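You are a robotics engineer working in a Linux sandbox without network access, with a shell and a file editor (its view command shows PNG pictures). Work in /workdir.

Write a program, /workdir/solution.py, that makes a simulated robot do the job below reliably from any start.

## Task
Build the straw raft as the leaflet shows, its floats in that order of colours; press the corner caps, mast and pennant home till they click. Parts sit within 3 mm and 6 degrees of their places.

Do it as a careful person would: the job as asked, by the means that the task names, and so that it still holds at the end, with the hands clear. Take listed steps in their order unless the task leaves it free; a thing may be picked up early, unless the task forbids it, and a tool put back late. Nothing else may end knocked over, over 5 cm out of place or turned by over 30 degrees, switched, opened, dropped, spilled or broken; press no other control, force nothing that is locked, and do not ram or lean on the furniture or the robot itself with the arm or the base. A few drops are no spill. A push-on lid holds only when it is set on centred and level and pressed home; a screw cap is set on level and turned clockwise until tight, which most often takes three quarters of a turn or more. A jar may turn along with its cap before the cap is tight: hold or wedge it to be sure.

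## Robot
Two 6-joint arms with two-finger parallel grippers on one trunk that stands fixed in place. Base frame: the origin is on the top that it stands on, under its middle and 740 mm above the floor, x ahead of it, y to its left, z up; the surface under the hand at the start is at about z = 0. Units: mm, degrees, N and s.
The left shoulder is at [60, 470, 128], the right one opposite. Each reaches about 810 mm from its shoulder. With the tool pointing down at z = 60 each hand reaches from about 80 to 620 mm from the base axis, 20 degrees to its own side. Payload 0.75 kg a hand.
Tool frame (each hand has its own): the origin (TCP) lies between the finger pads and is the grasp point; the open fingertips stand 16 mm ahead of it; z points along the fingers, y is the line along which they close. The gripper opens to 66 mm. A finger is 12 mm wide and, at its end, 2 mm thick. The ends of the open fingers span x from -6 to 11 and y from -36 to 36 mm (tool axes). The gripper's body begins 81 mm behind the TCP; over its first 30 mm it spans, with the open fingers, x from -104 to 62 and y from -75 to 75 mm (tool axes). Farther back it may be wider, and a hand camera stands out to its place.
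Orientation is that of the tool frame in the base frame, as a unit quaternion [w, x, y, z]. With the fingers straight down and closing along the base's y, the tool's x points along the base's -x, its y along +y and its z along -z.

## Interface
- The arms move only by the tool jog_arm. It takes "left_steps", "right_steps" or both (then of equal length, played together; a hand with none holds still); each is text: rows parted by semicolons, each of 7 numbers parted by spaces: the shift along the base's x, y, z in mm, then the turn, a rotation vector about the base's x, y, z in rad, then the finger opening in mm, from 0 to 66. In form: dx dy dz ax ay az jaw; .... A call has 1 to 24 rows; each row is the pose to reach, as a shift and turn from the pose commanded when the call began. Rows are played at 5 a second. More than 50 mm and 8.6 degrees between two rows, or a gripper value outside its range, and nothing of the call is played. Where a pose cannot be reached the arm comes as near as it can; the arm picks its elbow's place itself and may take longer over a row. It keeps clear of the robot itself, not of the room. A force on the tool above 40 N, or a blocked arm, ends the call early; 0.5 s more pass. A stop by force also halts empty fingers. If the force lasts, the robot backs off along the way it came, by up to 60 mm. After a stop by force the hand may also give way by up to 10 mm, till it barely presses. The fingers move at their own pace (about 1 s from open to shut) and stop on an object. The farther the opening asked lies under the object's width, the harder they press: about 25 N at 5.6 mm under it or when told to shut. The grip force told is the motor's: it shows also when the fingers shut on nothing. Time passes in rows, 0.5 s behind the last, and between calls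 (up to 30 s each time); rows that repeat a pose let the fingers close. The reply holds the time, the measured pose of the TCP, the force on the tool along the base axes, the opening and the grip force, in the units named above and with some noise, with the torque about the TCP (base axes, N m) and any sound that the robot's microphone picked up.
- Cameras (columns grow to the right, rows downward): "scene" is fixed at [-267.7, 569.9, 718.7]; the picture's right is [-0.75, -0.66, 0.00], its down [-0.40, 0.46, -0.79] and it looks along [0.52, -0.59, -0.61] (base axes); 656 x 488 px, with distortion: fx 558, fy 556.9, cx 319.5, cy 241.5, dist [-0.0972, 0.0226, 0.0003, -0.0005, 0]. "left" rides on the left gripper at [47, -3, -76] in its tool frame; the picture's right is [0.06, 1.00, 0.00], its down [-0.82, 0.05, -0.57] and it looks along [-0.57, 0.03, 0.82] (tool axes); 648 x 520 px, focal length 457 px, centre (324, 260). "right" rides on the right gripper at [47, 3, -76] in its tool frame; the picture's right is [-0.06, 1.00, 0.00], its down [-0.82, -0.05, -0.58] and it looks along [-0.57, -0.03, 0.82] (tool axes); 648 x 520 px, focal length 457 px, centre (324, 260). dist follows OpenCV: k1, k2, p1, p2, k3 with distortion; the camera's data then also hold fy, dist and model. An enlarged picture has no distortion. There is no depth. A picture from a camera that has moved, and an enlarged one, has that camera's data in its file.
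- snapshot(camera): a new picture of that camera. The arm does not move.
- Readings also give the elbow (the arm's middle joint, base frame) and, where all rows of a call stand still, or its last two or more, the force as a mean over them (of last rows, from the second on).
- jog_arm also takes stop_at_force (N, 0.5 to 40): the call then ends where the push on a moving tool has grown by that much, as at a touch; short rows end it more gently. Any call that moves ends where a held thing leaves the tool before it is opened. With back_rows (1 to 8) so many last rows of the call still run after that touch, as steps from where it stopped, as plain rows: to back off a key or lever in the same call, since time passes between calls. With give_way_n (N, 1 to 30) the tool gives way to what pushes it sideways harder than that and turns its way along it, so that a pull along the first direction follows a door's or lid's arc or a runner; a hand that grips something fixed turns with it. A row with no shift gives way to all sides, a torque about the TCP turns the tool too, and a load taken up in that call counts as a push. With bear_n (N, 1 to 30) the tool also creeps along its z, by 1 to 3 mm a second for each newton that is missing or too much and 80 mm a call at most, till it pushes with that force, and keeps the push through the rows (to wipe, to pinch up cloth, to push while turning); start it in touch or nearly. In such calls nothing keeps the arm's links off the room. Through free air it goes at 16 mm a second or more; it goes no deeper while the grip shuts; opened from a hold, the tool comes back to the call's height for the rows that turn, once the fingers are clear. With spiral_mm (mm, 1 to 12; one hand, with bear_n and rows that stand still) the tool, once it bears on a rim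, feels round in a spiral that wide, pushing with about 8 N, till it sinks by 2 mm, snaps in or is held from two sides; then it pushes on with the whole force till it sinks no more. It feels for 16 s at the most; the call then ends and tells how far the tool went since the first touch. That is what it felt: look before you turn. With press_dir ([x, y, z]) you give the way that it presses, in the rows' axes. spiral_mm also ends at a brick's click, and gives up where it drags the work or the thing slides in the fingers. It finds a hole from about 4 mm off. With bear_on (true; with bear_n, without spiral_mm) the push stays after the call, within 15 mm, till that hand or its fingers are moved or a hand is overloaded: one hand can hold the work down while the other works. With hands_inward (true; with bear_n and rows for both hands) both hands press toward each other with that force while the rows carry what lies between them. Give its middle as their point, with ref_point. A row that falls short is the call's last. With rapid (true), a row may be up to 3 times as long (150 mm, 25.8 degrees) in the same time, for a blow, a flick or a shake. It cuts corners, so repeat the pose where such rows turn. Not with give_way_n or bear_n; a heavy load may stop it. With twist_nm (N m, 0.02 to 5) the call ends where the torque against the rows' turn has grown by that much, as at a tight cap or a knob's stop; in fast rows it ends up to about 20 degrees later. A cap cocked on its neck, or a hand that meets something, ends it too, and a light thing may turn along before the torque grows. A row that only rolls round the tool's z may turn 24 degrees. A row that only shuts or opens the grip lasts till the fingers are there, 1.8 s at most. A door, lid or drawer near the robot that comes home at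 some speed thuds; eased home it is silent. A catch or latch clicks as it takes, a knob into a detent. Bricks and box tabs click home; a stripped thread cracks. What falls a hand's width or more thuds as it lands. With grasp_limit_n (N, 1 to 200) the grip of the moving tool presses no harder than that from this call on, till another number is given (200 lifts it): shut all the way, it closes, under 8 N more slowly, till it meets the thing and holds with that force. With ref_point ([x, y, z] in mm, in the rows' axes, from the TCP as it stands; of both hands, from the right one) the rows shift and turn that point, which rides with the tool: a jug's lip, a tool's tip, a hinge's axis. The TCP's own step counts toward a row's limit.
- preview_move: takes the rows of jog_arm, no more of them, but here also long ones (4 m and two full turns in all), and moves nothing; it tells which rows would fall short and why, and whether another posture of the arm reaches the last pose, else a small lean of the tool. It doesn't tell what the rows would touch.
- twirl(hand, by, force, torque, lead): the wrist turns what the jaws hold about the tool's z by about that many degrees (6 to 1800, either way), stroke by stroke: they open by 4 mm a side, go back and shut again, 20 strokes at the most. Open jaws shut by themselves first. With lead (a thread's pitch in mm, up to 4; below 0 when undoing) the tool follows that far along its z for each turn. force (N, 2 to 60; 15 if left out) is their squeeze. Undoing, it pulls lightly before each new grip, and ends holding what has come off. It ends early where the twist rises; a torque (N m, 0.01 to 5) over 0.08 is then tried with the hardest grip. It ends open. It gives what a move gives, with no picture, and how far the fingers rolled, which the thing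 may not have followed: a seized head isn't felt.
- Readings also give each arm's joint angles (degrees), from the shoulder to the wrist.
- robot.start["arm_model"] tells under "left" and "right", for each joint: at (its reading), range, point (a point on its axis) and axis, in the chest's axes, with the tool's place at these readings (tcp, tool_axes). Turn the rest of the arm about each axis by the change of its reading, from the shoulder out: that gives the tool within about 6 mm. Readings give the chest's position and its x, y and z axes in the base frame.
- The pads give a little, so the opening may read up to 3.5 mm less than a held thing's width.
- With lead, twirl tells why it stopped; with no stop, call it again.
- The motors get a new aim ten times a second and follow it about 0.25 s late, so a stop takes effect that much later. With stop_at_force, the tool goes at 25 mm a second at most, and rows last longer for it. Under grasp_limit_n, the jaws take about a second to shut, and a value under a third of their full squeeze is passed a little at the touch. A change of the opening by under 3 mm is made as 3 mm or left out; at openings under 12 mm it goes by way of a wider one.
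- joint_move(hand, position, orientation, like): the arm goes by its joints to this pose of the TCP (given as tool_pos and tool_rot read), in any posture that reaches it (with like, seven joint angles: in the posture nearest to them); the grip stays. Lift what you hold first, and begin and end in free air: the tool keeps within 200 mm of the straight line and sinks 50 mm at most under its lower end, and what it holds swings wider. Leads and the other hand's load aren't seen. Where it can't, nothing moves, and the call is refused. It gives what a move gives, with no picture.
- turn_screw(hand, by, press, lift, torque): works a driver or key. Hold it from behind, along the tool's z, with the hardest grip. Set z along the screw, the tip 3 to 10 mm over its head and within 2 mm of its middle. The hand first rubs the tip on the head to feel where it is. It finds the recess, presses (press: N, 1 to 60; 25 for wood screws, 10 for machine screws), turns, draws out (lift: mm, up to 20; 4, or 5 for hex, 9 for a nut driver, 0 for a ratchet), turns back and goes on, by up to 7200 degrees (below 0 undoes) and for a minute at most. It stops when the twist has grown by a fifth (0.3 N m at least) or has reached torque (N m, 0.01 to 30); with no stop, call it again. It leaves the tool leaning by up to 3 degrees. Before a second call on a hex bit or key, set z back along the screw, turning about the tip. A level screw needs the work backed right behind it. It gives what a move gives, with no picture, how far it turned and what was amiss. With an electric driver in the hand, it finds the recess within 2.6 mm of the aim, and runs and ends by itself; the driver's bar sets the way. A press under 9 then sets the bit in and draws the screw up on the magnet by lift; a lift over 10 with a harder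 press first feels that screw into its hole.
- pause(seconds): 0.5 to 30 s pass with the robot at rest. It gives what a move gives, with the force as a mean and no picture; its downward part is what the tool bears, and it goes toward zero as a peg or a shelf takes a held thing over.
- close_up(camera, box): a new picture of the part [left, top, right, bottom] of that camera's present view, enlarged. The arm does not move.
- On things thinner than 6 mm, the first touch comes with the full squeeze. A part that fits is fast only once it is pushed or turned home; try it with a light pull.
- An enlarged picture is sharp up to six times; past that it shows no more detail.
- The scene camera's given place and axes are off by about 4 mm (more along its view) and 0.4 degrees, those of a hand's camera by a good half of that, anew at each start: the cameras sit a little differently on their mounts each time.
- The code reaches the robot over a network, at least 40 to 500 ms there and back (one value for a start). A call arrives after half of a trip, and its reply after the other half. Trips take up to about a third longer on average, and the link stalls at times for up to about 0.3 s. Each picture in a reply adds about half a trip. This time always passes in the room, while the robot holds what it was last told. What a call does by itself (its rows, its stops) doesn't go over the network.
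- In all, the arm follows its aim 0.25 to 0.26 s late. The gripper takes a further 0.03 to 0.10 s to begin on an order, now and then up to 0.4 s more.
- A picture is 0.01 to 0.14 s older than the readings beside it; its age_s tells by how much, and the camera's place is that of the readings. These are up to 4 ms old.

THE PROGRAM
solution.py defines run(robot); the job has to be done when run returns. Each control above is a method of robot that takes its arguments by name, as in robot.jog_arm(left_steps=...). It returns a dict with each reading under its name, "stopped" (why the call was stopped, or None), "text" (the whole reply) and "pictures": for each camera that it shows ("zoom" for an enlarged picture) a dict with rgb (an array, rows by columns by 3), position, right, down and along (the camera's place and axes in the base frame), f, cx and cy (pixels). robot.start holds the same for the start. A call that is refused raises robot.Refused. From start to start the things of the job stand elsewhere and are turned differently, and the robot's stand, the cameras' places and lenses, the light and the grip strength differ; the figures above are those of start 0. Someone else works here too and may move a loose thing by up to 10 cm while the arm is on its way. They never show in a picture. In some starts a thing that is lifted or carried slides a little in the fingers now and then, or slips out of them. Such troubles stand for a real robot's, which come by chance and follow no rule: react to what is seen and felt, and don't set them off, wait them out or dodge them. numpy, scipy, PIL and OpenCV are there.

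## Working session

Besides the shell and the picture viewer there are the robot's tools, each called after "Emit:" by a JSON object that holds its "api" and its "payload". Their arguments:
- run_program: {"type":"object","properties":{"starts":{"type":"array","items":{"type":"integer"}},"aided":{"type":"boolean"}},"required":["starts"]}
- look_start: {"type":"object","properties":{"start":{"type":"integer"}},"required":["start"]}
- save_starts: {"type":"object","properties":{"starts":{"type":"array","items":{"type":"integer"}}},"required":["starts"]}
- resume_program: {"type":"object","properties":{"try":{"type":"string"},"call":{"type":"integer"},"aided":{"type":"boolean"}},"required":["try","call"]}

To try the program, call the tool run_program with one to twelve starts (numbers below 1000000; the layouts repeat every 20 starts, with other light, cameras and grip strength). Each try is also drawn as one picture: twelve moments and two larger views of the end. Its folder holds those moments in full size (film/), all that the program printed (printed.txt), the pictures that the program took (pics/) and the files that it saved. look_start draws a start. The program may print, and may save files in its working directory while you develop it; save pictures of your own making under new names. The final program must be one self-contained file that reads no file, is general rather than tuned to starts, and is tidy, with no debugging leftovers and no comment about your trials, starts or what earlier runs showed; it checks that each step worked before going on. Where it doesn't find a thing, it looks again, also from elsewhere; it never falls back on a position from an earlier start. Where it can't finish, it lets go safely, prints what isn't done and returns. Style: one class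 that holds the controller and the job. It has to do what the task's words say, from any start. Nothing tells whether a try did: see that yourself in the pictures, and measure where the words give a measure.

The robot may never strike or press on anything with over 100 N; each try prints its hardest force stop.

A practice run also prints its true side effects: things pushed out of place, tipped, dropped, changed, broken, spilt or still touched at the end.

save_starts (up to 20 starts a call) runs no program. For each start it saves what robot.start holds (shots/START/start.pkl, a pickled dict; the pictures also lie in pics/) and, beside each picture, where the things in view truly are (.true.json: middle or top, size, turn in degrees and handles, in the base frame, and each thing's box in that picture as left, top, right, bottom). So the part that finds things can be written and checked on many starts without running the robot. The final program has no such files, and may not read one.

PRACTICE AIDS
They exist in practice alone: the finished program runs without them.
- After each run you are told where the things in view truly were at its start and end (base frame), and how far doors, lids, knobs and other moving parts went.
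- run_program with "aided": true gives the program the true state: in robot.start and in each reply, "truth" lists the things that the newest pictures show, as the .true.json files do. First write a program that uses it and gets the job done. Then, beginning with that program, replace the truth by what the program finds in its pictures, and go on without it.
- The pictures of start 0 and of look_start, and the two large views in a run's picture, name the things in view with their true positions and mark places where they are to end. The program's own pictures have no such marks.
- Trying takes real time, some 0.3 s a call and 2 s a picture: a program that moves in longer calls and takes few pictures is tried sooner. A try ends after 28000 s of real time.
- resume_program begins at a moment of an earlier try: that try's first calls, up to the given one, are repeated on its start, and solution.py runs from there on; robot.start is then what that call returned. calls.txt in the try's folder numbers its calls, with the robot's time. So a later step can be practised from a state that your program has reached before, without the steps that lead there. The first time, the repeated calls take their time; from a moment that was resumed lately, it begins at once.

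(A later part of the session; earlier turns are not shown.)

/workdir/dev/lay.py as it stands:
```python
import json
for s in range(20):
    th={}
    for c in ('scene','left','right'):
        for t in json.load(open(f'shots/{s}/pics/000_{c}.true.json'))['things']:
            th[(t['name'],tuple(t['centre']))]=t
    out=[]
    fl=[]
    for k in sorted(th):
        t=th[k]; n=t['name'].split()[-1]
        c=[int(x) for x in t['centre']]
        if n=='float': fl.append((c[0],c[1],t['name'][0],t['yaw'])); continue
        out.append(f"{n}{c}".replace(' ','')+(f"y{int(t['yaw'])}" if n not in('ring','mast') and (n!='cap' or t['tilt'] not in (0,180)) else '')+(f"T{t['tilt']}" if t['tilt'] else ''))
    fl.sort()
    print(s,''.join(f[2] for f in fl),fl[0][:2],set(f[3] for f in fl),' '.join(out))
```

```bash
cd /workdir && cat dev/base.py dev/t4.py dev/ba.py solution.py; python3 dev/lay.py
```

```text
import numpy as np, cv2, pickle, json, time
from scipy.spatial.transform import Rotation as Rot
DOWN=np.diag([-1.,1,-1])
def Rz(d): return Rot.from_euler('z',d,degrees=True).as_matrix()
def Ry(d): return Rot.from_euler('y',d,degrees=True).as_matrix()
def Rx(d): return Rot.from_euler('x',d,degrees=True).as_matrix()
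def q2m(q): return Rot.from_quat([q[1],q[2],q[3],q[0]]).as_matrix()
class B:
    def __init__(s,robot):
        s.r=robot; s.last=robot.start; s.n=0
        s.cmd={h:[np.array(robot.start[h+'_tool_pos'],float),q2m(robot.start[h+'_tool_rot']),float(robot.start[h+'_gripper_width'])] for h in('left','right')}
    def pose(s,h): return np.array(s.last[h+'_tool_pos'],float),q2m(s.last[h+'_tool_rot'])
    def go(s,h,p=None,R=None,jaw=None,step=40,hold=0,**kw):
        p0,R0,j0=s.cmd[h]
        p=p0 if p is None else np.array(p,float); R=R0 if R is None else R; jaw=j0 if jaw is None else jaw
        rv=Rot.from_matrix(R@R0.T).as_rotvec(); d=p-p0
        n=max(1,int(np.ceil(max(np.linalg.norm(d)/step,np.degrees(np.linalg.norm(rv))/8))))
        if n+hold>24:
            s.go(h,p0+d/2,Rot.from_rotvec(rv/2).as_matrix()@R0,jaw,step,0,**kw)
            return s.go(h,p,R,jaw,step,hold,**kw)
        rows=[list(d*k/n)+list(rv*k/n)+[jaw] for k in list(range(1,n+1))+[n]*hold]
        txt='; '.join(' '.join(f'{v:.4f}' for v in r) for r in rows)
        s.last=s.r.jog_arm(**{h+'_steps':txt},**kw)
        s.cmd[h]=[p,R,jaw]
        return s.last
    def save(s,name,obj):
        pickle.dump(obj,open(name+'.pkl','wb'))
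    def zoom_at(s,h,P,half):
        c=s.camnow(h); d=np.array(P,float)-c[0]; x=c[1].T@d
        u,v=324+457*x[0]/x[2],260+457*x[1]/x[2]; w=457*half/x[2]; hh=w*520/648
        u=np.clip(u,w,648-w); v=np.clip(v,hh,520-hh)
        return s.r.close_up(camera=h,box=[int(u-w),int(v-hh),int(u+w),int(v+hh)])
    def camnow(s,h):
        p,R=s.pose(h); sg=1 if h=='left' else -1
        M=np.array([[.06*sg,1,0],[-.82,.05*sg,-.57],[-.57,.03*sg,.82]]).T
        return p+R@np.array([47,-3*sg,-76.]),R@M
    def jgo(s,h,q,hold=3,jaw=None):
        p0,R0,j0=s.cmd[h]; q0=ik(h,Tm(R0,p0)); jaw=j0 if jaw is None else jaw
        n=max(1,int(np.ceil(max(np.abs(q-q0).max()/5,np.abs(q-q0)[:3].max()/3.5))))
        Ts=[fk(h,q0+(q-q0)*k/n) for k in list(range(1,n+1))+[n]*hold]
        for i in range(0,len(Ts),18):
            p0,R0,_=s.cmd[h]
            rows=[list(T[:3,3]-p0)+list(Rot.from_matrix(T[:3,:3]@R0.T).as_rotvec())+[jaw] for T in Ts[i:i+18]]
            s.last=s.r.jog_arm(**{h+'_steps':'; '.join(' '.join(f'{v:.5f}' for v in r) for r in rows)})
            T=Ts[i:i+18][-1]; s.cmd[h]=[T[:3,3],T[:3,:3],jaw]
            if s.last['stopped'] or 'out of reach' in s.last['text']: print(s.last['text'])
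        return s.last
    def aim(s,h,tgt,yaw,pitch,dist,roll=0):
        R=Rz(yaw)@Ry(-pitch)@Rx(roll)@DOWN; cam=np.array(tgt)-R@np.array([-.57,0,.82])*dist; p=cam-R@np.array([47,0,-76])
        return p,R,ik(h,Tm(R,p))
exec(open('dev/lib.py').read()); exec(open('dev/base.py').read()); exec(open('dev/kin.py').read())
out=pickle.load(open('dev/cams.pkl','rb'))
def chain(h,q):
    sg=-1 if h=='left' else 1
    L=[at(60,-sg*470,128)@about(2,sg*q[0]),about(1,q[1]),at(60,0,300)@about(1,q[2]-90),about(0,sg*q[3]),at(300,0,0)@about(1,q[4]),about(0,sg*q[5])]
    T=np.eye(4); fr=[]
    for l in L: T=T@l; fr.append(T)
    ax=[fr[0][:3,2]*sg,fr[1][:3,1],fr[2][:3,1],fr[3][:3,0]*sg,fr[4][:3,1],fr[5][:3,0]*sg]
    return fr,np.array(ax),np.array([f[:3,3] for f in fr]),T@at(200,0,0)@about(1,90)
def grav(h,q):
    fr,ax,pt,T=chain(h,q)
    ms=[(1,0.8,(15,0,200)),(2,0.6,(150,0,0)),(3,0.4,(250,0,0)),(4,0.15,(50,0,0)),(5,0.75,(115,0,12))]
    tau=np.zeros(6)
    for k,m,c in ms:
        c=carry(fr[k],c)
        for j in range(k+1): tau[j]+=np.cross(c-pt[j],[0,0,-9.81e-3*m])@ax[j]
    return tau
if __name__=='__main__':
  for run,L in out.items():
    for h in('left','right'):
        D=[d for d in L if d['h']==h]
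        for d in D:
            d['q']=np.array(d['read'][h+'_joint angles'])[[0,1,3,4,5,6]]; d['tau']=grav(h,d['q'])
            fr,ax,pt,T=chain(h,d['q']); d['J']=np.r_[np.cross(pt,ax).T,ax.T]
            F=np.r_[d['read'][h+'_force'],1000*np.array(d['read'][h+'_torque'])+np.cross(T[:3,3],d['read'][h+'_force'])]; d['fr']=d['J'].T@F/1000
        def pred(x,d,mode):
            dq=x[:6].copy()
            if mode>=1: dq=dq+x[12:18]*d['tau']
            if mode>=2: dq=dq+x[18:24]*np.tanh(d['tau']/0.02)*[0,0,0,1,0,1]
            if mode>=3: dq=dq+x[24:30]*np.tanh(d['fr']/np.array([1,1,1,.1,.1,.1]))
            base=step(np.r_[x[30:33],np.radians(x[33:36])]) if mode>=4 else np.eye(4)
            if mode>=5: dq=dq+x[36:42]*(d['q']-np.mean([e['q'] for e in D],0))/57
            return base@chain(h,d['q']+dq)[3]@inv(chain(h,d['q'])[3])@d['told']@step(np.r_[x[6:9],np.radians(x[9:12])])
        def res(x,mode):
            return np.array([unstep(inv(d['true'])@pred(x,d,mode))*[1,1,1,57.3,57.3,57.3] for d in D])
        for mode in (0,1,2,3,4,5):
            s=least_squares(lambda x:np.r_[(res(x,mode)*[1,1,1,4,4,4]).ravel(),x*.05],np.zeros(42),loss='soft_l1'); x=s.x
            print(run[4:],h,mode,'rms',res(x,mode).std(0))
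            if mode in(3,): print('   off',x[:6],'cam',x[6:12],'\n   comp',x[12:18],'lashg',x[18:24],'lashf',x[24:30])
            if mode==5: print('   base',x[30:36],'scale',x[36:42])
def nodark(v,sam):
    d=cv2.dilate(cv2.morphologyEx((v.rgb.max(2)<60).astype(np.uint8),cv2.MORPH_OPEN,np.ones((25,25))),np.ones((9,9)))
    return d[sam.pixel[:,1].astype(int),sam.pixel[:,0].astype(int)]==0
def ba(views,Ts,P,free,world,iters=4,sig=1.5,doubt=None,hiders=lambda i:(),dark=True):
    P=dict(P); P0=dict(P)
    for it in range(iters):
        W=world(P); Wk=[world({**P,k:P[k]+1e-4}) for k in free]; n=len(free)+2
        H=np.zeros((n,n)); g=np.zeros(n); ms=[]; res=[]
        for i,v in enumerate(views):
            r=fit_edges(v,W,Ts[i],doubt_at(doubt_of(1.,.3),Ts[i]) if doubt is None else doubt,hiders(i)); Ts[i]=r.pose; s=r.samples; v.res=r
            if s is None: continue
            eye=inv(r.pose)[:3,3]; gone,J=edge_rates(v,s,r.pose); A=np.zeros((len(gone),n))
            for k,w in enumerate(Wk):
                for o,(part,_) in enumerate(w):
                    p0=W[o][0]
                    if part.edges.shape!=p0.edges.shape or part.rings.shape!=p0.rings.shape: continue
                    if np.array_equal(part.edges,p0.edges) and np.array_equal(part.rings,p0.rings): continue
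                    m=s.owner==o
                    if not m.any(): continue
                    c0=contours(p0,eye); c1=contours(part,eye)
                    N=len(p0.edges)+2*len(p0.rings); a=np.full((N,3),np.nan); b=a.copy(); a[c0[-1]]=c0[0]; b[c1[-1]]=c1[0]
                    d=np.nan_to_num((b-a)[s.index[m]])/1e-4; d[np.abs(d).max(1)>20]=0
                    A[m,k]=(J[m,:3]*d).sum(1)
            rel=(s.pixel-v.centre)/v.f; A[:,-2]=(rel*s.normal).sum(1)*v.f*0.01; A[:,-1]=A[:,-2]*(rel**2).sum(1)
            w=s.share*(nodark(v,s) if dark else 1); miss=s.found-gone
            JJ=(J.T*w)@J+np.eye(6)*1e-3+(0 if doubt is None else np.linalg.inv(doubt)); JA=(J.T*w)@A
            K=np.linalg.solve(JJ,JA); H+=(A.T*w)@A-JA.T@K; g+=A.T@(w*miss)-K.T@(J.T@(w*miss)); ms.append(r.match); res.append(np.sqrt((w*miss**2).sum()/w.sum()))
        pr=np.r_[np.full(n-2,1/sig**2),1e9,1e9]
        d=np.linalg.solve(H+np.diag(pr),g)
        pr2=pr.copy(); pr2[-2:]=1; d2=np.linalg.solve(H+np.diag(pr2),g)
        for k,x in zip(free,d): P[k]+=float(np.clip(1.4*x,-1,1))
        print(it,'match',np.round(np.mean(ms),3),'rms',np.round(np.mean(res),3),'f%,k1%',d2[-2:],flush=True)
    sd=np.sqrt(np.diag(np.linalg.inv(H+np.diag(pr))))
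    print(' '.join(f'{k}={P[k]:.2f}'+('?' if s>.2 else '') for k,s in zip(free,sd)))
    return P
import numpy as np, cv2, pickle, json, time
from scipy.spatial.transform import Rotation as Rot
DOWN=np.diag([-1.,1,-1])
def Rz(d): return Rot.from_euler('z',d,degrees=True).as_matrix()
def Ry(d): return Rot.from_euler('y',d,degrees=True).as_matrix()
def Rx(d): return Rot.from_euler('x',d,degrees=True).as_matrix()
def q2m(q): return Rot.from_quat([q[1],q[2],q[3],q[0]]).as_matrix()
class B:
    def __init__(s,robot):
        s.r=robot; s.last=robot.start; s.n=0
        s.cmd={h:[np.array(robot.start[h+'_tool_pos'],float),q2m(robot.start[h+'_tool_rot']),float(robot.start[h+'_gripper_width'])] for h in('left','right')}
    def pose(s,h): return np.array(s.last[h+'_tool_pos'],float),q2m(s.last[h+'_tool_rot'])
    def go(s,h,p=None,R=None,jaw=None,step=40,hold=0,**kw):
        p0,R0,j0=s.cmd[h]
        p=p0 if p is None else np.array(p,float); R=R0 if R is None else R; jaw=j0 if jaw is None else jaw
        rv=Rot.from_matrix(R@R0.T).as_rotvec(); d=p-p0
        n=max(1,int(np.ceil(max(np.linalg.norm(d)/step,np.degrees(np.linalg.norm(rv))/8))))
        if n+hold>24:
            s.go(h,p0+d/2,Rot.from_rotvec(rv/2).as_matrix()@R0,jaw,step,0,**kw)
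            return s.go(h,p,R,jaw,step,hold,**kw)
        rows=[list(d*k/n)+list(rv*k/n)+[jaw] for k in list(range(1,n+1))+[n]*hold]
        txt='; '.join(' '.join(f'{v:.4f}' for v in r) for r in rows)
        s.last=s.r.jog_arm(**{h+'_steps':txt},**kw)
        s.cmd[h]=[p,R,jaw]
        return s.last
    def save(s,name,obj):
        pickle.dump(obj,open(name+'.pkl','wb'))
    def zoom_at(s,h,P,half):
        c=s.camnow(h); d=np.array(P,float)-c[0]; x=c[1].T@d
        u,v=324+457*x[0]/x[2],260+457*x[1]/x[2]; w=457*half/x[2]; hh=w*520/648
        u=np.clip(u,w,648-w); v=np.clip(v,hh,520-hh)
        return s.r.close_up(camera=h,box=[int(u-w),int(v-hh),int(u+w),int(v+hh)])
    def camnow(s,h):
        p,R=s.pose(h); sg=1 if h=='left' else -1
        M=np.array([[.06*sg,1,0],[-.82,.05*sg,-.57],[-.57,.03*sg,.82]]).T
        return p+R@np.array([47,-3*sg,-76.]),R@M
    def jgo(s,h,q,hold=3,jaw=None):
        p0,R0,j0=s.cmd[h]; q0=ik(h,Tm(R0,p0)); jaw=j0 if jaw is None else jaw
        n=max(1,int(np.ceil(max(np.abs(q-q0).max()/5,np.abs(q-q0)[:3].max()/3.5))))
        Ts=[fk(h,q0+(q-q0)*k/n) for k in list(range(1,n+1))+[n]*hold]
        for i in range(0,len(Ts),18):
            p0,R0,_=s.cmd[h]
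            rows=[list(T[:3,3]-p0)+list(Rot.from_matrix(T[:3,:3]@R0.T).as_rotvec())+[jaw] for T in Ts[i:i+18]]
            s.last=s.r.jog_arm(**{h+'_steps':'; '.join(' '.join(f'{v:.5f}' for v in r) for r in rows)})
            T=Ts[i:i+18][-1]; s.cmd[h]=[T[:3,3],T[:3,:3],jaw]
            if s.last['stopped'] or 'out of reach' in s.last['text']: print(s.last['text'])
        return s.last
    def aim(s,h,tgt,yaw,pitch,dist,roll=0):
        R=Rz(yaw)@Ry(-pitch)@Rx(roll)@DOWN; cam=np.array(tgt)-R@np.array([-.57,0,.82])*dist; p=cam-R@np.array([47,0,-76])
        return p,R,ik(h,Tm(R,p))
def Tm(R=None,p=None):
    T=np.eye(4)
    if R is not None: T[:3,:3]=R
    if p is not None: T[:3,3]=p
    return T
def fk(h,q):
    sg=-1 if h=='left' else 1
    q1,q2,q3,q4,q5,q6=q
    T=Tm(Rz(sg*q1),[60,-sg*470,128])@Tm(Ry(q2))@Tm(Ry(q3-90),[60,0,300])@Tm(Rx(sg*q4),[0,0,0])@Tm(Ry(q5),[300,0,0])@Tm(Rx(sg*q6))@Tm(Ry(90),[200,0,0])
    return T
def ik(h,T):
    sg=-1 if h=='left' else 1
    w=T[:3,3]-200*T[:3,2]-np.array([60,-sg*470,128]); az=np.degrees(np.arctan2(w[1],w[0]))
    r=np.hypot(w[0],w[1]); d=np.linalg.norm(w); a=np.hypot(300,60); b=300
    if d>a+b-3: return None
    A=np.degrees(np.arccos((a*a+d*d-b*b)/(2*a*d))); C=180-np.degrees(np.arccos((a*a+b*b-d*d)/(2*a*b)))
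    q2=np.degrees(np.arctan2(r,w[2]))-A-11.31; q3=C+11.31
    M=(Rz(az)@Ry(q2+q3-90)).T@T[:3,:3]@Ry(-90)
    e=Rot.from_matrix(M).as_euler('XYX',degrees=True)
    return np.array([sg*az,q2,q3,sg*e[0],e[1],sg*e[2]])
def run(robot):
    b=B(robot); h='left'
    b.jgo('right',ik('right',Tm(DOWN,[200,-250,260])))
    T0=Tm(DOWN,[360,0,90]); q0=ik(h,T0); b.jgo(h,q0)
    A=Rz(-np.degrees(np.arctan2(0-470,360-60))); amp=np.array([.6,1.4,-1.4,1,1,1])
    def dither():
        p0,R0,jaw=b.cmd[h]; Ts=[fk(h,q0+amp*(-1)**i*(1-i/12)) for i in range(13)]+[T0]
        robot.jog_arm(left_steps='; '.join(' '.join(f'{v:.6f}' for v in list(T[:3,3]-p0)+list(Rot.from_matrix(T[:3,:3]@R0.T).as_rotvec())+[jaw]) for T in Ts)); b.cmd[h]=[T0[:3,3],DOWN,jaw]
    def ramp(name,d,seq):
        dither(); out=[]; tot=np.zeros(6)
        for s in seq:
            v=np.array(d)*s; tot+=v
            r=robot.jog_arm(left_steps=' '.join(f'{x:.6f}' for x in v)+' 66'); r=robot.pause(seconds=0.5)
            out.append([(A@r['left_mean force'])[0],*(A@(np.array(r['left_tool_pos'])-T0[:3,3])),*(np.array(r['left_joint angles'])[[0,1,3,4,5,6]]-q0)])
        robot.jog_arm(left_steps=' '.join(f'{x:.6f}' for x in -tot)+' 66')
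        out=np.array(out); print(name)
        for n,i in(('Fr',0),('r',1),('l',2),('q3',6),('q5',8),('q6',9)): print('  ',n,' '.join(f'{x:.1f}' for x in out[:,i]))
    ramp('y 0.1',[0,.1,0,0,0,0],[1]*14+[-1]*14)
    ax=A.T@[0,1,0]
    ramp('pitch 0.04deg',[0,0,0,*(ax*np.radians(.04))],[1]*14+[-1]*14)
    ramp('yaw 0.1deg',[0,0,0,0,0,np.radians(.1)],[1]*20)
    ramp('tiny',[0,0,.001,0,0,0],[1,-1]*6)
0 brryby (252, 250) {-90.0} cap[156,180,9] cap[186,242,9] cap[204,123,8]y-88T90 cap[242,-308,18] deck[385,-268,28]y0 bar[182,-287,10]y-166 bar[421,-190,27]y-97 ring[125,-70,6] mast[340,-335,84] sail[435,-330,54]y0
1 brryby (152, 250) {-90.0} cap[97,-225,9] cap[156,-317,18] deck[300,-429,11]y19 bar[125,-172,19]y-92 bar[285,-205,27]y-90 ring[77,133,6] pennant[150,-255,21]y-90 mast[240,-335,84] sail[335,-330,54]y0 frame[280,0,29]y-90
2 brryby (252, 350) {-90.0} cap[190,-148,9] cap[194,352,9]T180 cap[195,44,8]y83T87 cap[242,-231,18] deck[385,-168,28]y0 bar[385,-105,27]y-90 bar[385,-55,27]y-90 ring[372,-328,6] mast[340,-235,84] sail[435,-230,54]y0
3 brryby (252, 250) {-90.0} cap[158,-108,9] cap[184,-32,9] cap[248,-110,18] cap[256,-314,18] deck[385,-268,28]y0 bar[197,-240,10]y-4 bar[311,-412,10]y-98 ring[550,-319,6] mast[340,-335,84] sail[435,-330,54]y0
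4 brryby (252, 250) {-90.0} cap[155,166,9] cap[190,12,9] cap[425,-216,18] deck[385,-268,28]y0 bar[364,-418,10]y-73 bar[385,-155,27]y-90 ring[39,-154,6] mast[340,-335,84] sail[435,-330,54]y0 frame[380,0,29]y-90
5 brryby (152, 250) {-90.0} cap[78,-56,9] cap[104,208,9] cap[110,-60,9] cap[428,-267,9]T180 deck[315,-400,11]y173 bar[285,-205,27]y-90 bar[411,-65,10]y1 ring[65,-165,6] mast[240,-335,84] sail[335,-330,54]y0
6 brryby (152, 250) {-90.0} cap[49,-187,9] cap[110,136,8]y92T90 cap[155,-117,18] cap[412,92,9] deck[285,-268,28]y0 bar[285,-205,27]y-90 bar[285,-155,27]y-90 ring[440,-275,6] mast[240,-335,84] sail[335,-330,54]y0
7 brryby (252, 250) {-90.0} cap[182,194,9] cap[196,-31,9] cap[254,-158,18] cap[349,129,18] deck[385,-268,28]y0 bar[385,-205,27]y-90 bar[385,-155,27]y-90 ring[124,-36,6] mast[340,-335,84] sail[435,-330,54]y0
8 brryby (252, 250) {-90.0} cap[200,193,9] cap[211,-306,9] cap[512,147,9] cap[518,-2,9] deck[386,-417,11]y-8 bar[385,-155,27]y-90 bar[521,-268,20]y96T6 ring[151,-46,6] mast[340,-335,84] sail[435,-330,54]y0
9 brryby (252, 250) {-90.0} cap[148,-147,9] cap[510,-19,8]y97T87 deck[385,-268,28]y0 bar[284,-152,24]y-98T5 bar[311,-428,10]y-125 ring[237,-48,15] pennant[250,-255,21]y-90 mast[340,-335,84] sail[435,-330,54]y0 frame[380,0,29]y-90
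10 brryby (252, 250) {-90.0} cap[188,201,9] cap[202,56,9] cap[207,-226,9] cap[505,39,9] deck[199,-316,18]y-1T4 bar[385,-205,27]y-90 bar[385,-155,27]y-90 ring[121,-72,6] mast[340,-335,84] sail[435,-330,54]y0
11 brryby (252, 350) {-90.0} cap[170,-125,9] cap[212,-53,9] cap[517,193,9] cap[518,294,9] deck[276,-305,11]y-7 bar[385,-55,27]y-90 bar[396,-131,27]y67 ring[97,-187,6] mast[340,-235,84] sail[435,-230,54]y0
12 brryby (252, 250) {-90.0} cap[195,-21,9] cap[214,-338,9] cap[216,19,9] cap[396,-190,18] deck[411,-272,28]y-177 bar[351,-423,10]y97 bar[385,-155,27]y-90 ring[97,-30,6] mast[340,-335,84] sail[435,-330,54]y0
13 brryby (252, 350) {-90.0} cap[152,-158,9] cap[192,339,9] cap[195,18,9] cap[509,6,9] deck[385,-168,28]y0 bar[240,57,19]y172 bar[385,-105,27]y-90 ring[240,-313,6] mast[340,-235,84] sail[435,-230,54]y0
14 brryby (202, 300) {-90.0} cap[104,-128,9] cap[151,-78,9] cap[155,-138,9] cap[177,63,18] deck[411,-374,16]y151T4 bar[335,-155,27]y-90 bar[335,-105,27]y-90 ring[162,-283,10]T18 mast[290,-285,84] sail[385,-280,54]y0
15 brryby (252, 250) {-90.0} cap[201,-279,9] deck[385,-268,28]y0 bar[200,-334,17]y87T4 bar[339,-168,27]y-66T5 ring[135,-141,6] pennant[250,-254,21]y-90 mast[340,-335,84] board[360,0,20]y-90 sail[435,-330,54]y0 frame[380,0,29]y-90
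16 brryby (152, 250) {-90.0} cap[59,-135,9] cap[93,4,9] cap[101,-62,9] cap[133,81,18] deck[285,-268,28]y0 bar[60,-198,15]y-86T3 bar[285,-155,27]y-90 ring[152,-160,15] mast[240,-335,84] sail[335,-330,54]y0
17 brryby (202, 300) {-90.0} cap[141,-107,9] cap[159,91,9] cap[186,-155,18] cap[195,48,18] deck[276,-341,11]y2 bar[335,-155,27]y-90 bar[335,-105,27]y-90 ring[196,-265,15] mast[290,-285,84] sail[385,-280,54]y0
18 brryby (252, 350) {-90.0} cap[154,-166,9] cap[197,59,9] cap[207,150,9] deck[385,-168,28]y0 bar[302,-294,10]y98 bar[367,-53,27]y77 ring[233,-83,15] pennant[250,-154,21]y-90 mast[340,-235,84] sail[435,-230,54]y0
19 brryby (202, 300) {-90.0} cap[149,-19,9] cap[159,279,9] cap[207,-59,18] cap[314,-218,18] deck[136,-257,16]y-101T6 bar[194,-97,21]y-91T5 bar[420,-334,13]y-97T31 ring[391,-358,6] mast[290,-285,84] sail[385,-280,54]y0
```

```bash
cd /workdir && cat dev/exp2.py dev/t6.py dev/cat.py; ls start0/pics shots/0 shots/0/pics; cat dev/P1.json; python3 -c "
import json
d=json.load(open('shots/0/pics/000_scene.true.json'))
print(json.dumps(d)[:3000])"
```

```text
VIEWS=[('right',(385,-168,28),0,0,230,[((345,-168,32),22),((405,-168,32),22),((340,-235,30),32),((435,-230,54),70)]),
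 ('right',(250,-154,20),0,0,190,[((250,-154,21),35),((190,-148,9),22),((242,-231,18),22)]),
 ('right',(350,-235,90),0,20,260,[((340,-235,150),22),((340,-235,30),32),((435,-230,54),70),((435,-230,95),22)]),
 ('right',(385,-200,40),80,5,290,[((345,-168,32),22),((405,-168,32),22),((340,-235,30),32),((435,-230,54),70),((372,-328,6),35),((340,-235,150),22)]),
 ('right',(250,-180,20),70,5,250,[((250,-154,21),35),((242,-231,18),22)]),
 ('right',(385,-230,40),-75,-5,300,[((345,-168,32),22),((405,-168,32),22),((340,-235,30),32),((435,-230,54),70),((372,-328,6),35)]),
 ('left',(200,340,10),0,-10,190,[((194,352,9),22),((252,290,18),30)]),
 ('left',(200,44,10),0,-10,190,[((195,44,9),22)]),
 ('left',(200,44,10),-70,0,190,[((195,44,9),22)])]
def run(robot):
    b=B(robot); data=[]; mot=[]
    def rd(r): return {k:v for k,v in r.items() if k not in('pictures','truth')}
    def keep(tag,h,r): data.append(dict(tag=tag,h=h,read=rd(b.last),pic=list(r['pictures'].values())[0]))
    for h in('left','right'): b.cmd[h][1]=DOWN
    b.jgo('left',ik('left',Tm(DOWN,[250,300,260])))
    for h,tgt,yaw,pitch,dist,zs in VIEWS:
        p,R,q=b.aim(h,tgt,yaw,pitch,dist)
        up=ik(h,Tm(b.cmd[h][1],[*b.cmd[h][0][:2],230])); b.jgo(h,up,0); b.jgo(h,ik(h,Tm(R,[p[0],p[1],230])),0); b.jgo(h,q)
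        keep('wide',h,robot.snapshot(camera=h))
        for P,half in zs: keep('zoom',h,b.zoom_at(h,P,half+5))
    b.jgo('left',ik('left',Tm(DOWN,[200,200,200])))
    b.jgo('right',ik('right',Tm(b.cmd['right'][1],[*b.cmd['right'][0][:2],260])))
    b.jgo('right',ik('right',Tm(DOWN,[100,-200,200])))
    for jaw in (66,44,22,0):
        b.go('right',jaw=jaw,hold=5); keep('finger','right',robot.snapshot(camera='right'))
    b.go('right',jaw=40,hold=5)
    for yaw in (90,0):
        b.jgo('right',ik('right',Tm(Rz(yaw)@DOWN,[200,-120,130])))
        b.jgo('left',b.aim('left',(200,-120,170),-90,45,270)[2]); keep('body','left',robot.snapshot(camera='left'))
        keep('bodyz','left',b.zoom_at('left',(200,-120,140),55))
    b.jgo('right',ik('right',Tm(DOWN,[200,-250,260])))
    rng=np.random.default_rng(0)
    for p,R in(([300,100,130],DOWN),([420,60,130],Rz(-90)@DOWN)):
        q0=ik('left',Tm(R,p)); b.jgo('left',q0); mot.append((q0,rd(b.last),'go'))
        ph=rng.uniform(0,1,6); per=np.array([30,36,42,33,39,27]); amp=np.array([1,1,1,1.8,1.8,1.8])
        for k in range(55):
            q=q0+amp*(4*np.abs((k/per+ph)%1-.5)-1); b.jgo('left',q,0); mot.append((q,rd(b.last),'step'))
            if k%18==5: mot.append((q,rd(robot.pause(seconds=3)),'pause'))
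        for k in range(20):
            q=q0+amp*rng.uniform(-1.3,1.3,6); b.jgo('left',q,0); mot.append((q,rd(b.last),'rand'))
            if k%4==0: mot.append((q,rd(robot.pause(seconds=1)),'pause'))
    b.jgo('left',ik('left',Tm(DOWN,[380,140,80])),jaw=0)
    b.go('left',[380,140,42],hold=2); print(b.last['text'])
    b.go('left',[380,200,42],step=4,stop_at_force=25); print(b.last['text'])
    b.cmd['left'][0]=b.pose('left')[0]; b.go('left',[380,150,120]); print([t for t in robot.snapshot(camera='left').get('truth',[]) if 'frame' in t['name']])
    b.save('exp2',dict(data=data,mot=mot))
exec(open('dev/lib.py').read())
D=pickle.load(open(sys.argv[1]+'/exp2.pkl','rb'))['data']
def lab(i):
    im=D[i]['pic']['rgb'][::-1,::-1,::-1].copy(); cv2.putText(im,str(i),(8,40),0,1.3,(0,255,255),3); return im
grid([lab(i) for i,d in enumerate(D) if d['tag']=='zoom'],7,sc=.42)
grid([lab(i) for i,d in enumerate(D) if d['tag'] not in('zoom','wide')],4,'dev/o2.png',sc=.72)
import sys,cv2,numpy as np
# usage: cat.py out cols scale flip files...
out,cols,sc,flip=sys.argv[1],int(sys.argv[2]),float(sys.argv[3]),int(sys.argv[4])
ims=[]
for f in sys.argv[5:]:
    im=cv2.imread(f)
    if flip and 'scene' not in f: im=im[::-1,::-1].copy()
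    im=cv2.resize(im,(int(648*sc),int(520*sc)),interpolation=cv2.INTER_AREA if sc<1 else cv2.INTER_CUBIC)
    cv2.putText(im,f.split('/')[-1][:-4],(5,16),0,0.5,(0,255,255),1)
    ims.append(im)
while len(ims)%cols: ims.append(ims[0]*0)
cv2.imwrite(out,np.vstack([np.hstack(ims[i:i+cols]) for i in range(0,len(ims),cols)]))
shots/0:
pics
start.pkl

shots/0/pics:
000_left.json
000_left.png
000_left.true.json
000_right.json
000_right.png
000_right.true.json
000_scene.json
000_scene.png
000_scene.true.json

start0/pics:
000_left.json
000_left.png
000_right.json
000_right.png
000_scene.json
000_scene.png
{"rail_y0": 82.11518710266905, "rail_y1": 103.99668999542396, "rail_x": 97.06922377293307, "rail_z": 8.14787473053862, "blk_x0": 79.04968825833751, "blk_x1": 96.83615566787195, "blk_y0": 82.15050540337454, "blk_y1": 99.77558984179993, "blk_z": 20.86977049859486, "pin_x": 87.01223362531314, "pin_y": 91.00332111264592, "pin_r": 3.9026494124590747, "pin_z": 40.07426591338371, "pin_c": 0.7990793290953078, "pitch": 26.00468782761363, "tooth_w": 6.537039616514121, "tooth_top": 4.600258188439871, "tooth_zs": 15.324716330717813, "tooth_z": 18.609191669999333, "tooth_y0": 81.99881652862348, "tooth_y1": 99.85396787200214, "wall_x": 77.6797884821681, "wall_y0": 101.2410633898441, "wall_z": 16.32515589518129, "cr_x0": 82.17131703037069, "cr_x1": 91.85984403754112, "cr_z": 5.16594173788436, "b_x0": -154.37284138389978, "b_x1": 114.0531654123283, "b_y": 360, "b_z": -11.637956259521753, "fl_x": -127.50810432104045, "fl_p": 43, "fl_y": 249.60070837125303, "fl_z": 14.555319041536501, "fl_r": 5.826918890098112, "fl_l": 99.62678357237718, "bar_w": 9.043078635350508, "bar_l": 98.00078065260199, "bar_t": 7.939097729906362, "bar_hx": 86.97721403574553, "bar_hr": 4.464667635070789, "peg_r": 3.960876364638759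, "peg_z": 20.02093120198338, "peg_c": 1.0220614842330156, "bar_x": 4.959727359007535, "bar_y": -154.99742433539257, "bar_z": 8.62046764776747, "tooth_pw": 0, "dk_l": 102.99531301244306, "dk_w": 23.04156590160024, "dk_t": 5.931820808152076, "dk_hx": 90.9357951215041, "dk_hr": 4.498875480149064, "so_x": 20.666402300028427, "so_r": 7.630027516544932, "so_z": 21.549971381953178, "so_br": 4.5, "so_cr": 5.164921868198548, "bo_x": -41.47576623926074, "bo_r": 7.853780291249854, "bo_z": 20.600226889564443, "bo_c": 1.4390352976372291, "dk_x": 4.959293620563027, "dk_y": -268.0057512240939, "st_x0": -45, "st_x1": 55, "st_w": 4, "st_y0": -290, "st_y1": -135, "st_z": 8, "bar2_y": -205, "ms_x": -40, "ms_y": -335, "ms_r": 12, "ms_z": 24, "m_r": 4, "m_z": 150, "m_c0": 30, "m_c1": 33, "m_cr": 6.5}{"time_s": 0.0, "things": [{"name": "red float", "centre": [295.0, 250.0, 23.0], "size": [200.0, 12.0, 12.0], "yaw": -90.0, "tilt": 0, "foot_top_z": [17.0, 29.0], "box": [159, 310, 236, 371]}, {"name": "yellow float", "centre": [381.0, 250.0, 23.0], "size": [200.0, 12.0, 12.0], "yaw": -90.0, "tilt": 0, "foot_top_z": [17.0, 29.0], "box": [106, 288, 205, 357]}, {"name": "blue float", "centre": [252.0, 250.0, 23.0], "size": [200.0, 12.0, 12.0], "yaw": -90.0, "tilt": 0, "foot_top_z": [17.0, 29.0], "box": [162, 322, 253, 396]}, {"name": "blue float", "centre": [424.0, 250.0, 23.0], "size": [200.0, 12.0, 12.0], "yaw": -90.0, "tilt": 0, "foot_top_z": [17.0, 29.0], "box": [92, 278, 190, 344]}, {"name": "yellow float", "centre": [467.0, 250.0, 23.0], "size": [200.0, 12.0, 12.0], "yaw": -90.0, "tilt": 0, "foot_top_z": [17.0, 29.0], "box": [79, 267, 176, 330]}, {"name": "red float", "centre": [338.0, 250.0, 23.0], "size": [200.0, 12.0, 12.0], "yaw": -90.0, "tilt": 0, "foot_top_z": [17.0, 29.0], "box": [157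, 299, 221, 347]}, {"name": "green clamp bar", "centre": [182.0, -287.0, 10.0], "size": [18.0, 196.0, 20.0], "yaw": -166.0, "tilt": 0, "foot_top_z": [0.0, 20.0], "box": [404, 210, 442, 264]}, {"name": "green clamp bar", "centre": [421.0, -190.0, 27.0], "size": [18.0, 196.0, 20.0], "yaw": -97.0, "tilt": 0, "foot_top_z": [17.0, 37.0], "box": [280, 185, 344, 228]}, {"name": "brown deck", "centre": [385.0, -268.0, 28.0], "size": [206.0, 46.0, 22.0], "yaw": 0.0, "tilt": 0, "foot_top_z": [17.0, 39.0], "box": [305, 177, 388, 221]}, {"name": "orange life ring", "centre": [125.0, -70.0, 6.0], "size": [39.0, 39.0, 11.0], "yaw": -23.0, "tilt": 0, "foot_top_z": [0.0, 11.0], "box": [376, 292, 397, 309]}, {"name": "striped sail", "centre": [435.0, -330.0, 54.0], "size": [92.0, 14.0, 90.0], "yaw": 0.0, "tilt": 0, "foot_top_z": [9.0, 99.0], "box": [331, 149, 363, 189]}, {"name": "black corner cap", "centre": [186.0, 242.0, 9.0], "size": [16.0, 16.0, 17.0], "yaw": 176.0, "tilt": 0, "foot_top_z": [0.0, 17.0], "box": [232, 377, 244, 391]}, {"name": "black corner cap", "centre": [204.0, 123.0, 8.0], "size": [16.0, 16.0, 17.0], "yaw": -88.0, "tilt": 90, "foot_top_z": [-3.0, 19.0], "box": [276, 330, 289, 343]}, {"name": "black corner cap", "centre": [242.0, -308.0, 18.0], "size": [16.0, 16.0, 17.0], "yaw": -47.0, "tilt": 0, "foot_top_z": [9.0, 26.0], "box": [403, 211, 411, 220]}, {"name": "black corner cap", "centre": [156.0, 180.0, 9.0], "size": [16.0, 16.0, 17.0], "yaw": 8.0, "tilt": 0, "foot_top_z": [0.0, 17.0], "box": [274, 364, 284, 378]}, {"name": "purple mast", "centre": [340.0, -335.0, 84.0], "size": [13.0, 13.0, 150.0], "yaw": -90.0, "tilt": 0, "foot_top_z": [9.0, 159.0], "box": [376, 138, 385, 190]}]}
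```

View /workdir/start0/pics/000_scene.png

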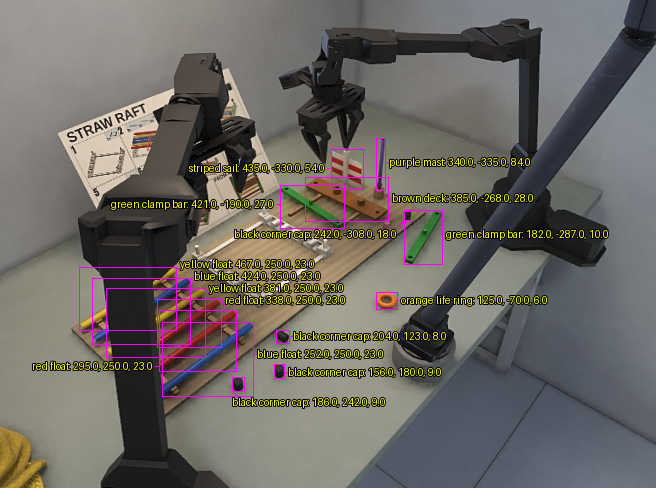

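```bash
cd /workdir && python3 dev/t6.py runs/006_start22 && ls runs/006_start22 runs/006_start22/pics | head -30; cat dev/t7.py dev/t5.py dev/t3.py
```

```text
runs/006_start22:
calls.txt
exp2.pkl
film
film.png
pics
printed.txt
solution.py

runs/006_start22/pics:
000_left.json
000_left.png
000_right.json
000_right.png
000_scene.json
000_scene.png
006_right.json
006_right.png
007_zoom.json
007_zoom.png
008_zoom.json
008_zoom.png
009_zoom.json
009_zoom.png
010_zoom.json
010_zoom.png
015_right.json
015_right.png
016_zoom.json
016_zoom.png
exec(open('dev/t4.py').read().replace("__name__=='__main__'","False"))
M=pickle.load(open('runs/006_start22/exp2.pkl','rb'))['mot']; h='left'
def qof(r):
    q=np.array(r[h+'_joint angles'])[[0,1,3,4,5,6]]
    T=Tm(q2m(r[h+'_tool_rot']),r[h+'_tool_pos'])
    return least_squares(lambda x:np.r_[(x-q)/.03,(fk(h,x)[:3,3]+OFF-T[:3,3])/.05,Rot.from_matrix(fk(h,x)[:3,:3]@T[:3,:3].T).as_rotvec()*57.3/.035],q).x
OFF=np.mean([np.array(r[h+'_tool_pos'])-fk(h,np.array(r[h+'_joint angles'])[[0,1,3,4,5,6]])[:3,3] for _,r,_ in M],0); print(OFF)
C=np.array([m[0] for m in M]); Q=np.array([qof(m[1]) for m in M]); tag=[m[2] for m in M]
F=np.array([m[1][h+'_force']+m[1][h+'_torque'] for m in M])
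pickle.dump((C,Q,tag,F),open('dev/mot.pkl','wb'))
n=len(M)//2
im=np.full((6*170,1700,3),255,np.uint8)
for half in(0,1):
  for j in range(6):
    sl=slice(half*n,half*n+n); c=C[sl,j]-C[half*n,j]; q=Q[sl,j]-C[half*n,j]; s=45 if j<3 else 28
    X=lambda i:half*850+10+i*9; Y=lambda v:int(j*170+85-v*s)
    cv2.line(im,(X(0),Y(0)),(X(n),Y(0)),(200,200,200),1)
    for i in range(n-1):
        cv2.line(im,(X(i),Y(c[i])),(X(i+1),Y(c[i+1])),(255,0,0),1,16); cv2.line(im,(X(i),Y(q[i])),(X(i+1),Y(q[i+1])),(0,0,255),1,16)
        if tag[half*n+i]=='pause': cv2.circle(im,(X(i),Y(q[i])),3,(0,150,0),-1)
cv2.imwrite('dev/o.png',im)
exec(open('dev/t4.py').read().replace("__name__=='__main__'","False"))
st=pickle.load(open('shots/7/start.pkl','rb'))
L=out['005_start7']
for h in('left','right'):
    off=q2m(st[h+'_tool_rot']).T@DOWN
    for d in [d for d in L if d['h']==h][:13]:
        q=np.array(d['read'][h+'_joint angles'])[[0,1,3,4,5,6]]; fr,ax,pt,T=chain(h,q); J=np.r_[np.cross(pt,ax).T,ax.T]
        F=np.r_[d['read'][h+'_force'],1000*np.array(d['read'][h+'_torque'])+np.cross(T[:3,3],d['read'][h+'_force'])]
        Tr=Tm(q2m(d['read'][h+'_tool_rot']),d['read'][h+'_tool_pos'])
        c=d['cmd'].copy(); e=Rot.from_matrix(c[:3,:3].T@Tr[:3,:3]).as_rotvec(); c[:3,:3]=c[:3,:3]@off; e2=Rot.from_matrix(c[:3,:3].T@Tr[:3,:3]).as_rotvec()
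        print(h[0],q.round(),'rot err tool',np.degrees(e),'base',np.degrees(c[:3,:3]@e2),'tau',J.T@F/1000)
exec(open('dev/lib.py').read()); exec(open('dev/shapes0.py').read()); exec(open('dev/ba.py').read())
P=json.load(open('dev/P1.json')); W=world(P); out={}
for run,F in(('005_start7',at(380,0,8.6)),('005_start22',at(380,100,8.6))):
    L=[]
    for d in pickle.load(open(f'runs/{run}/calib.pkl','rb')):
        v=mkview(d['pic']); T=inv(v.told)@F; r=fit_edges(v,W,T,doubt_at(doubt_of(6,2.5),T))
        r=fit_edges(v,W,r.pose,doubt_at(doubt_of(1,.5),T))
        A=adjoint(inv(r.pose))
        L.append(dict(h=d['h'],read=d['read'],told=v.told,true=F@inv(r.pose),info=A.T@r.info@A,count=r.count,cmd=d['cmd']))
    out[run]=L
pickle.dump(out,open('dev/cams.pkl','wb'))
```

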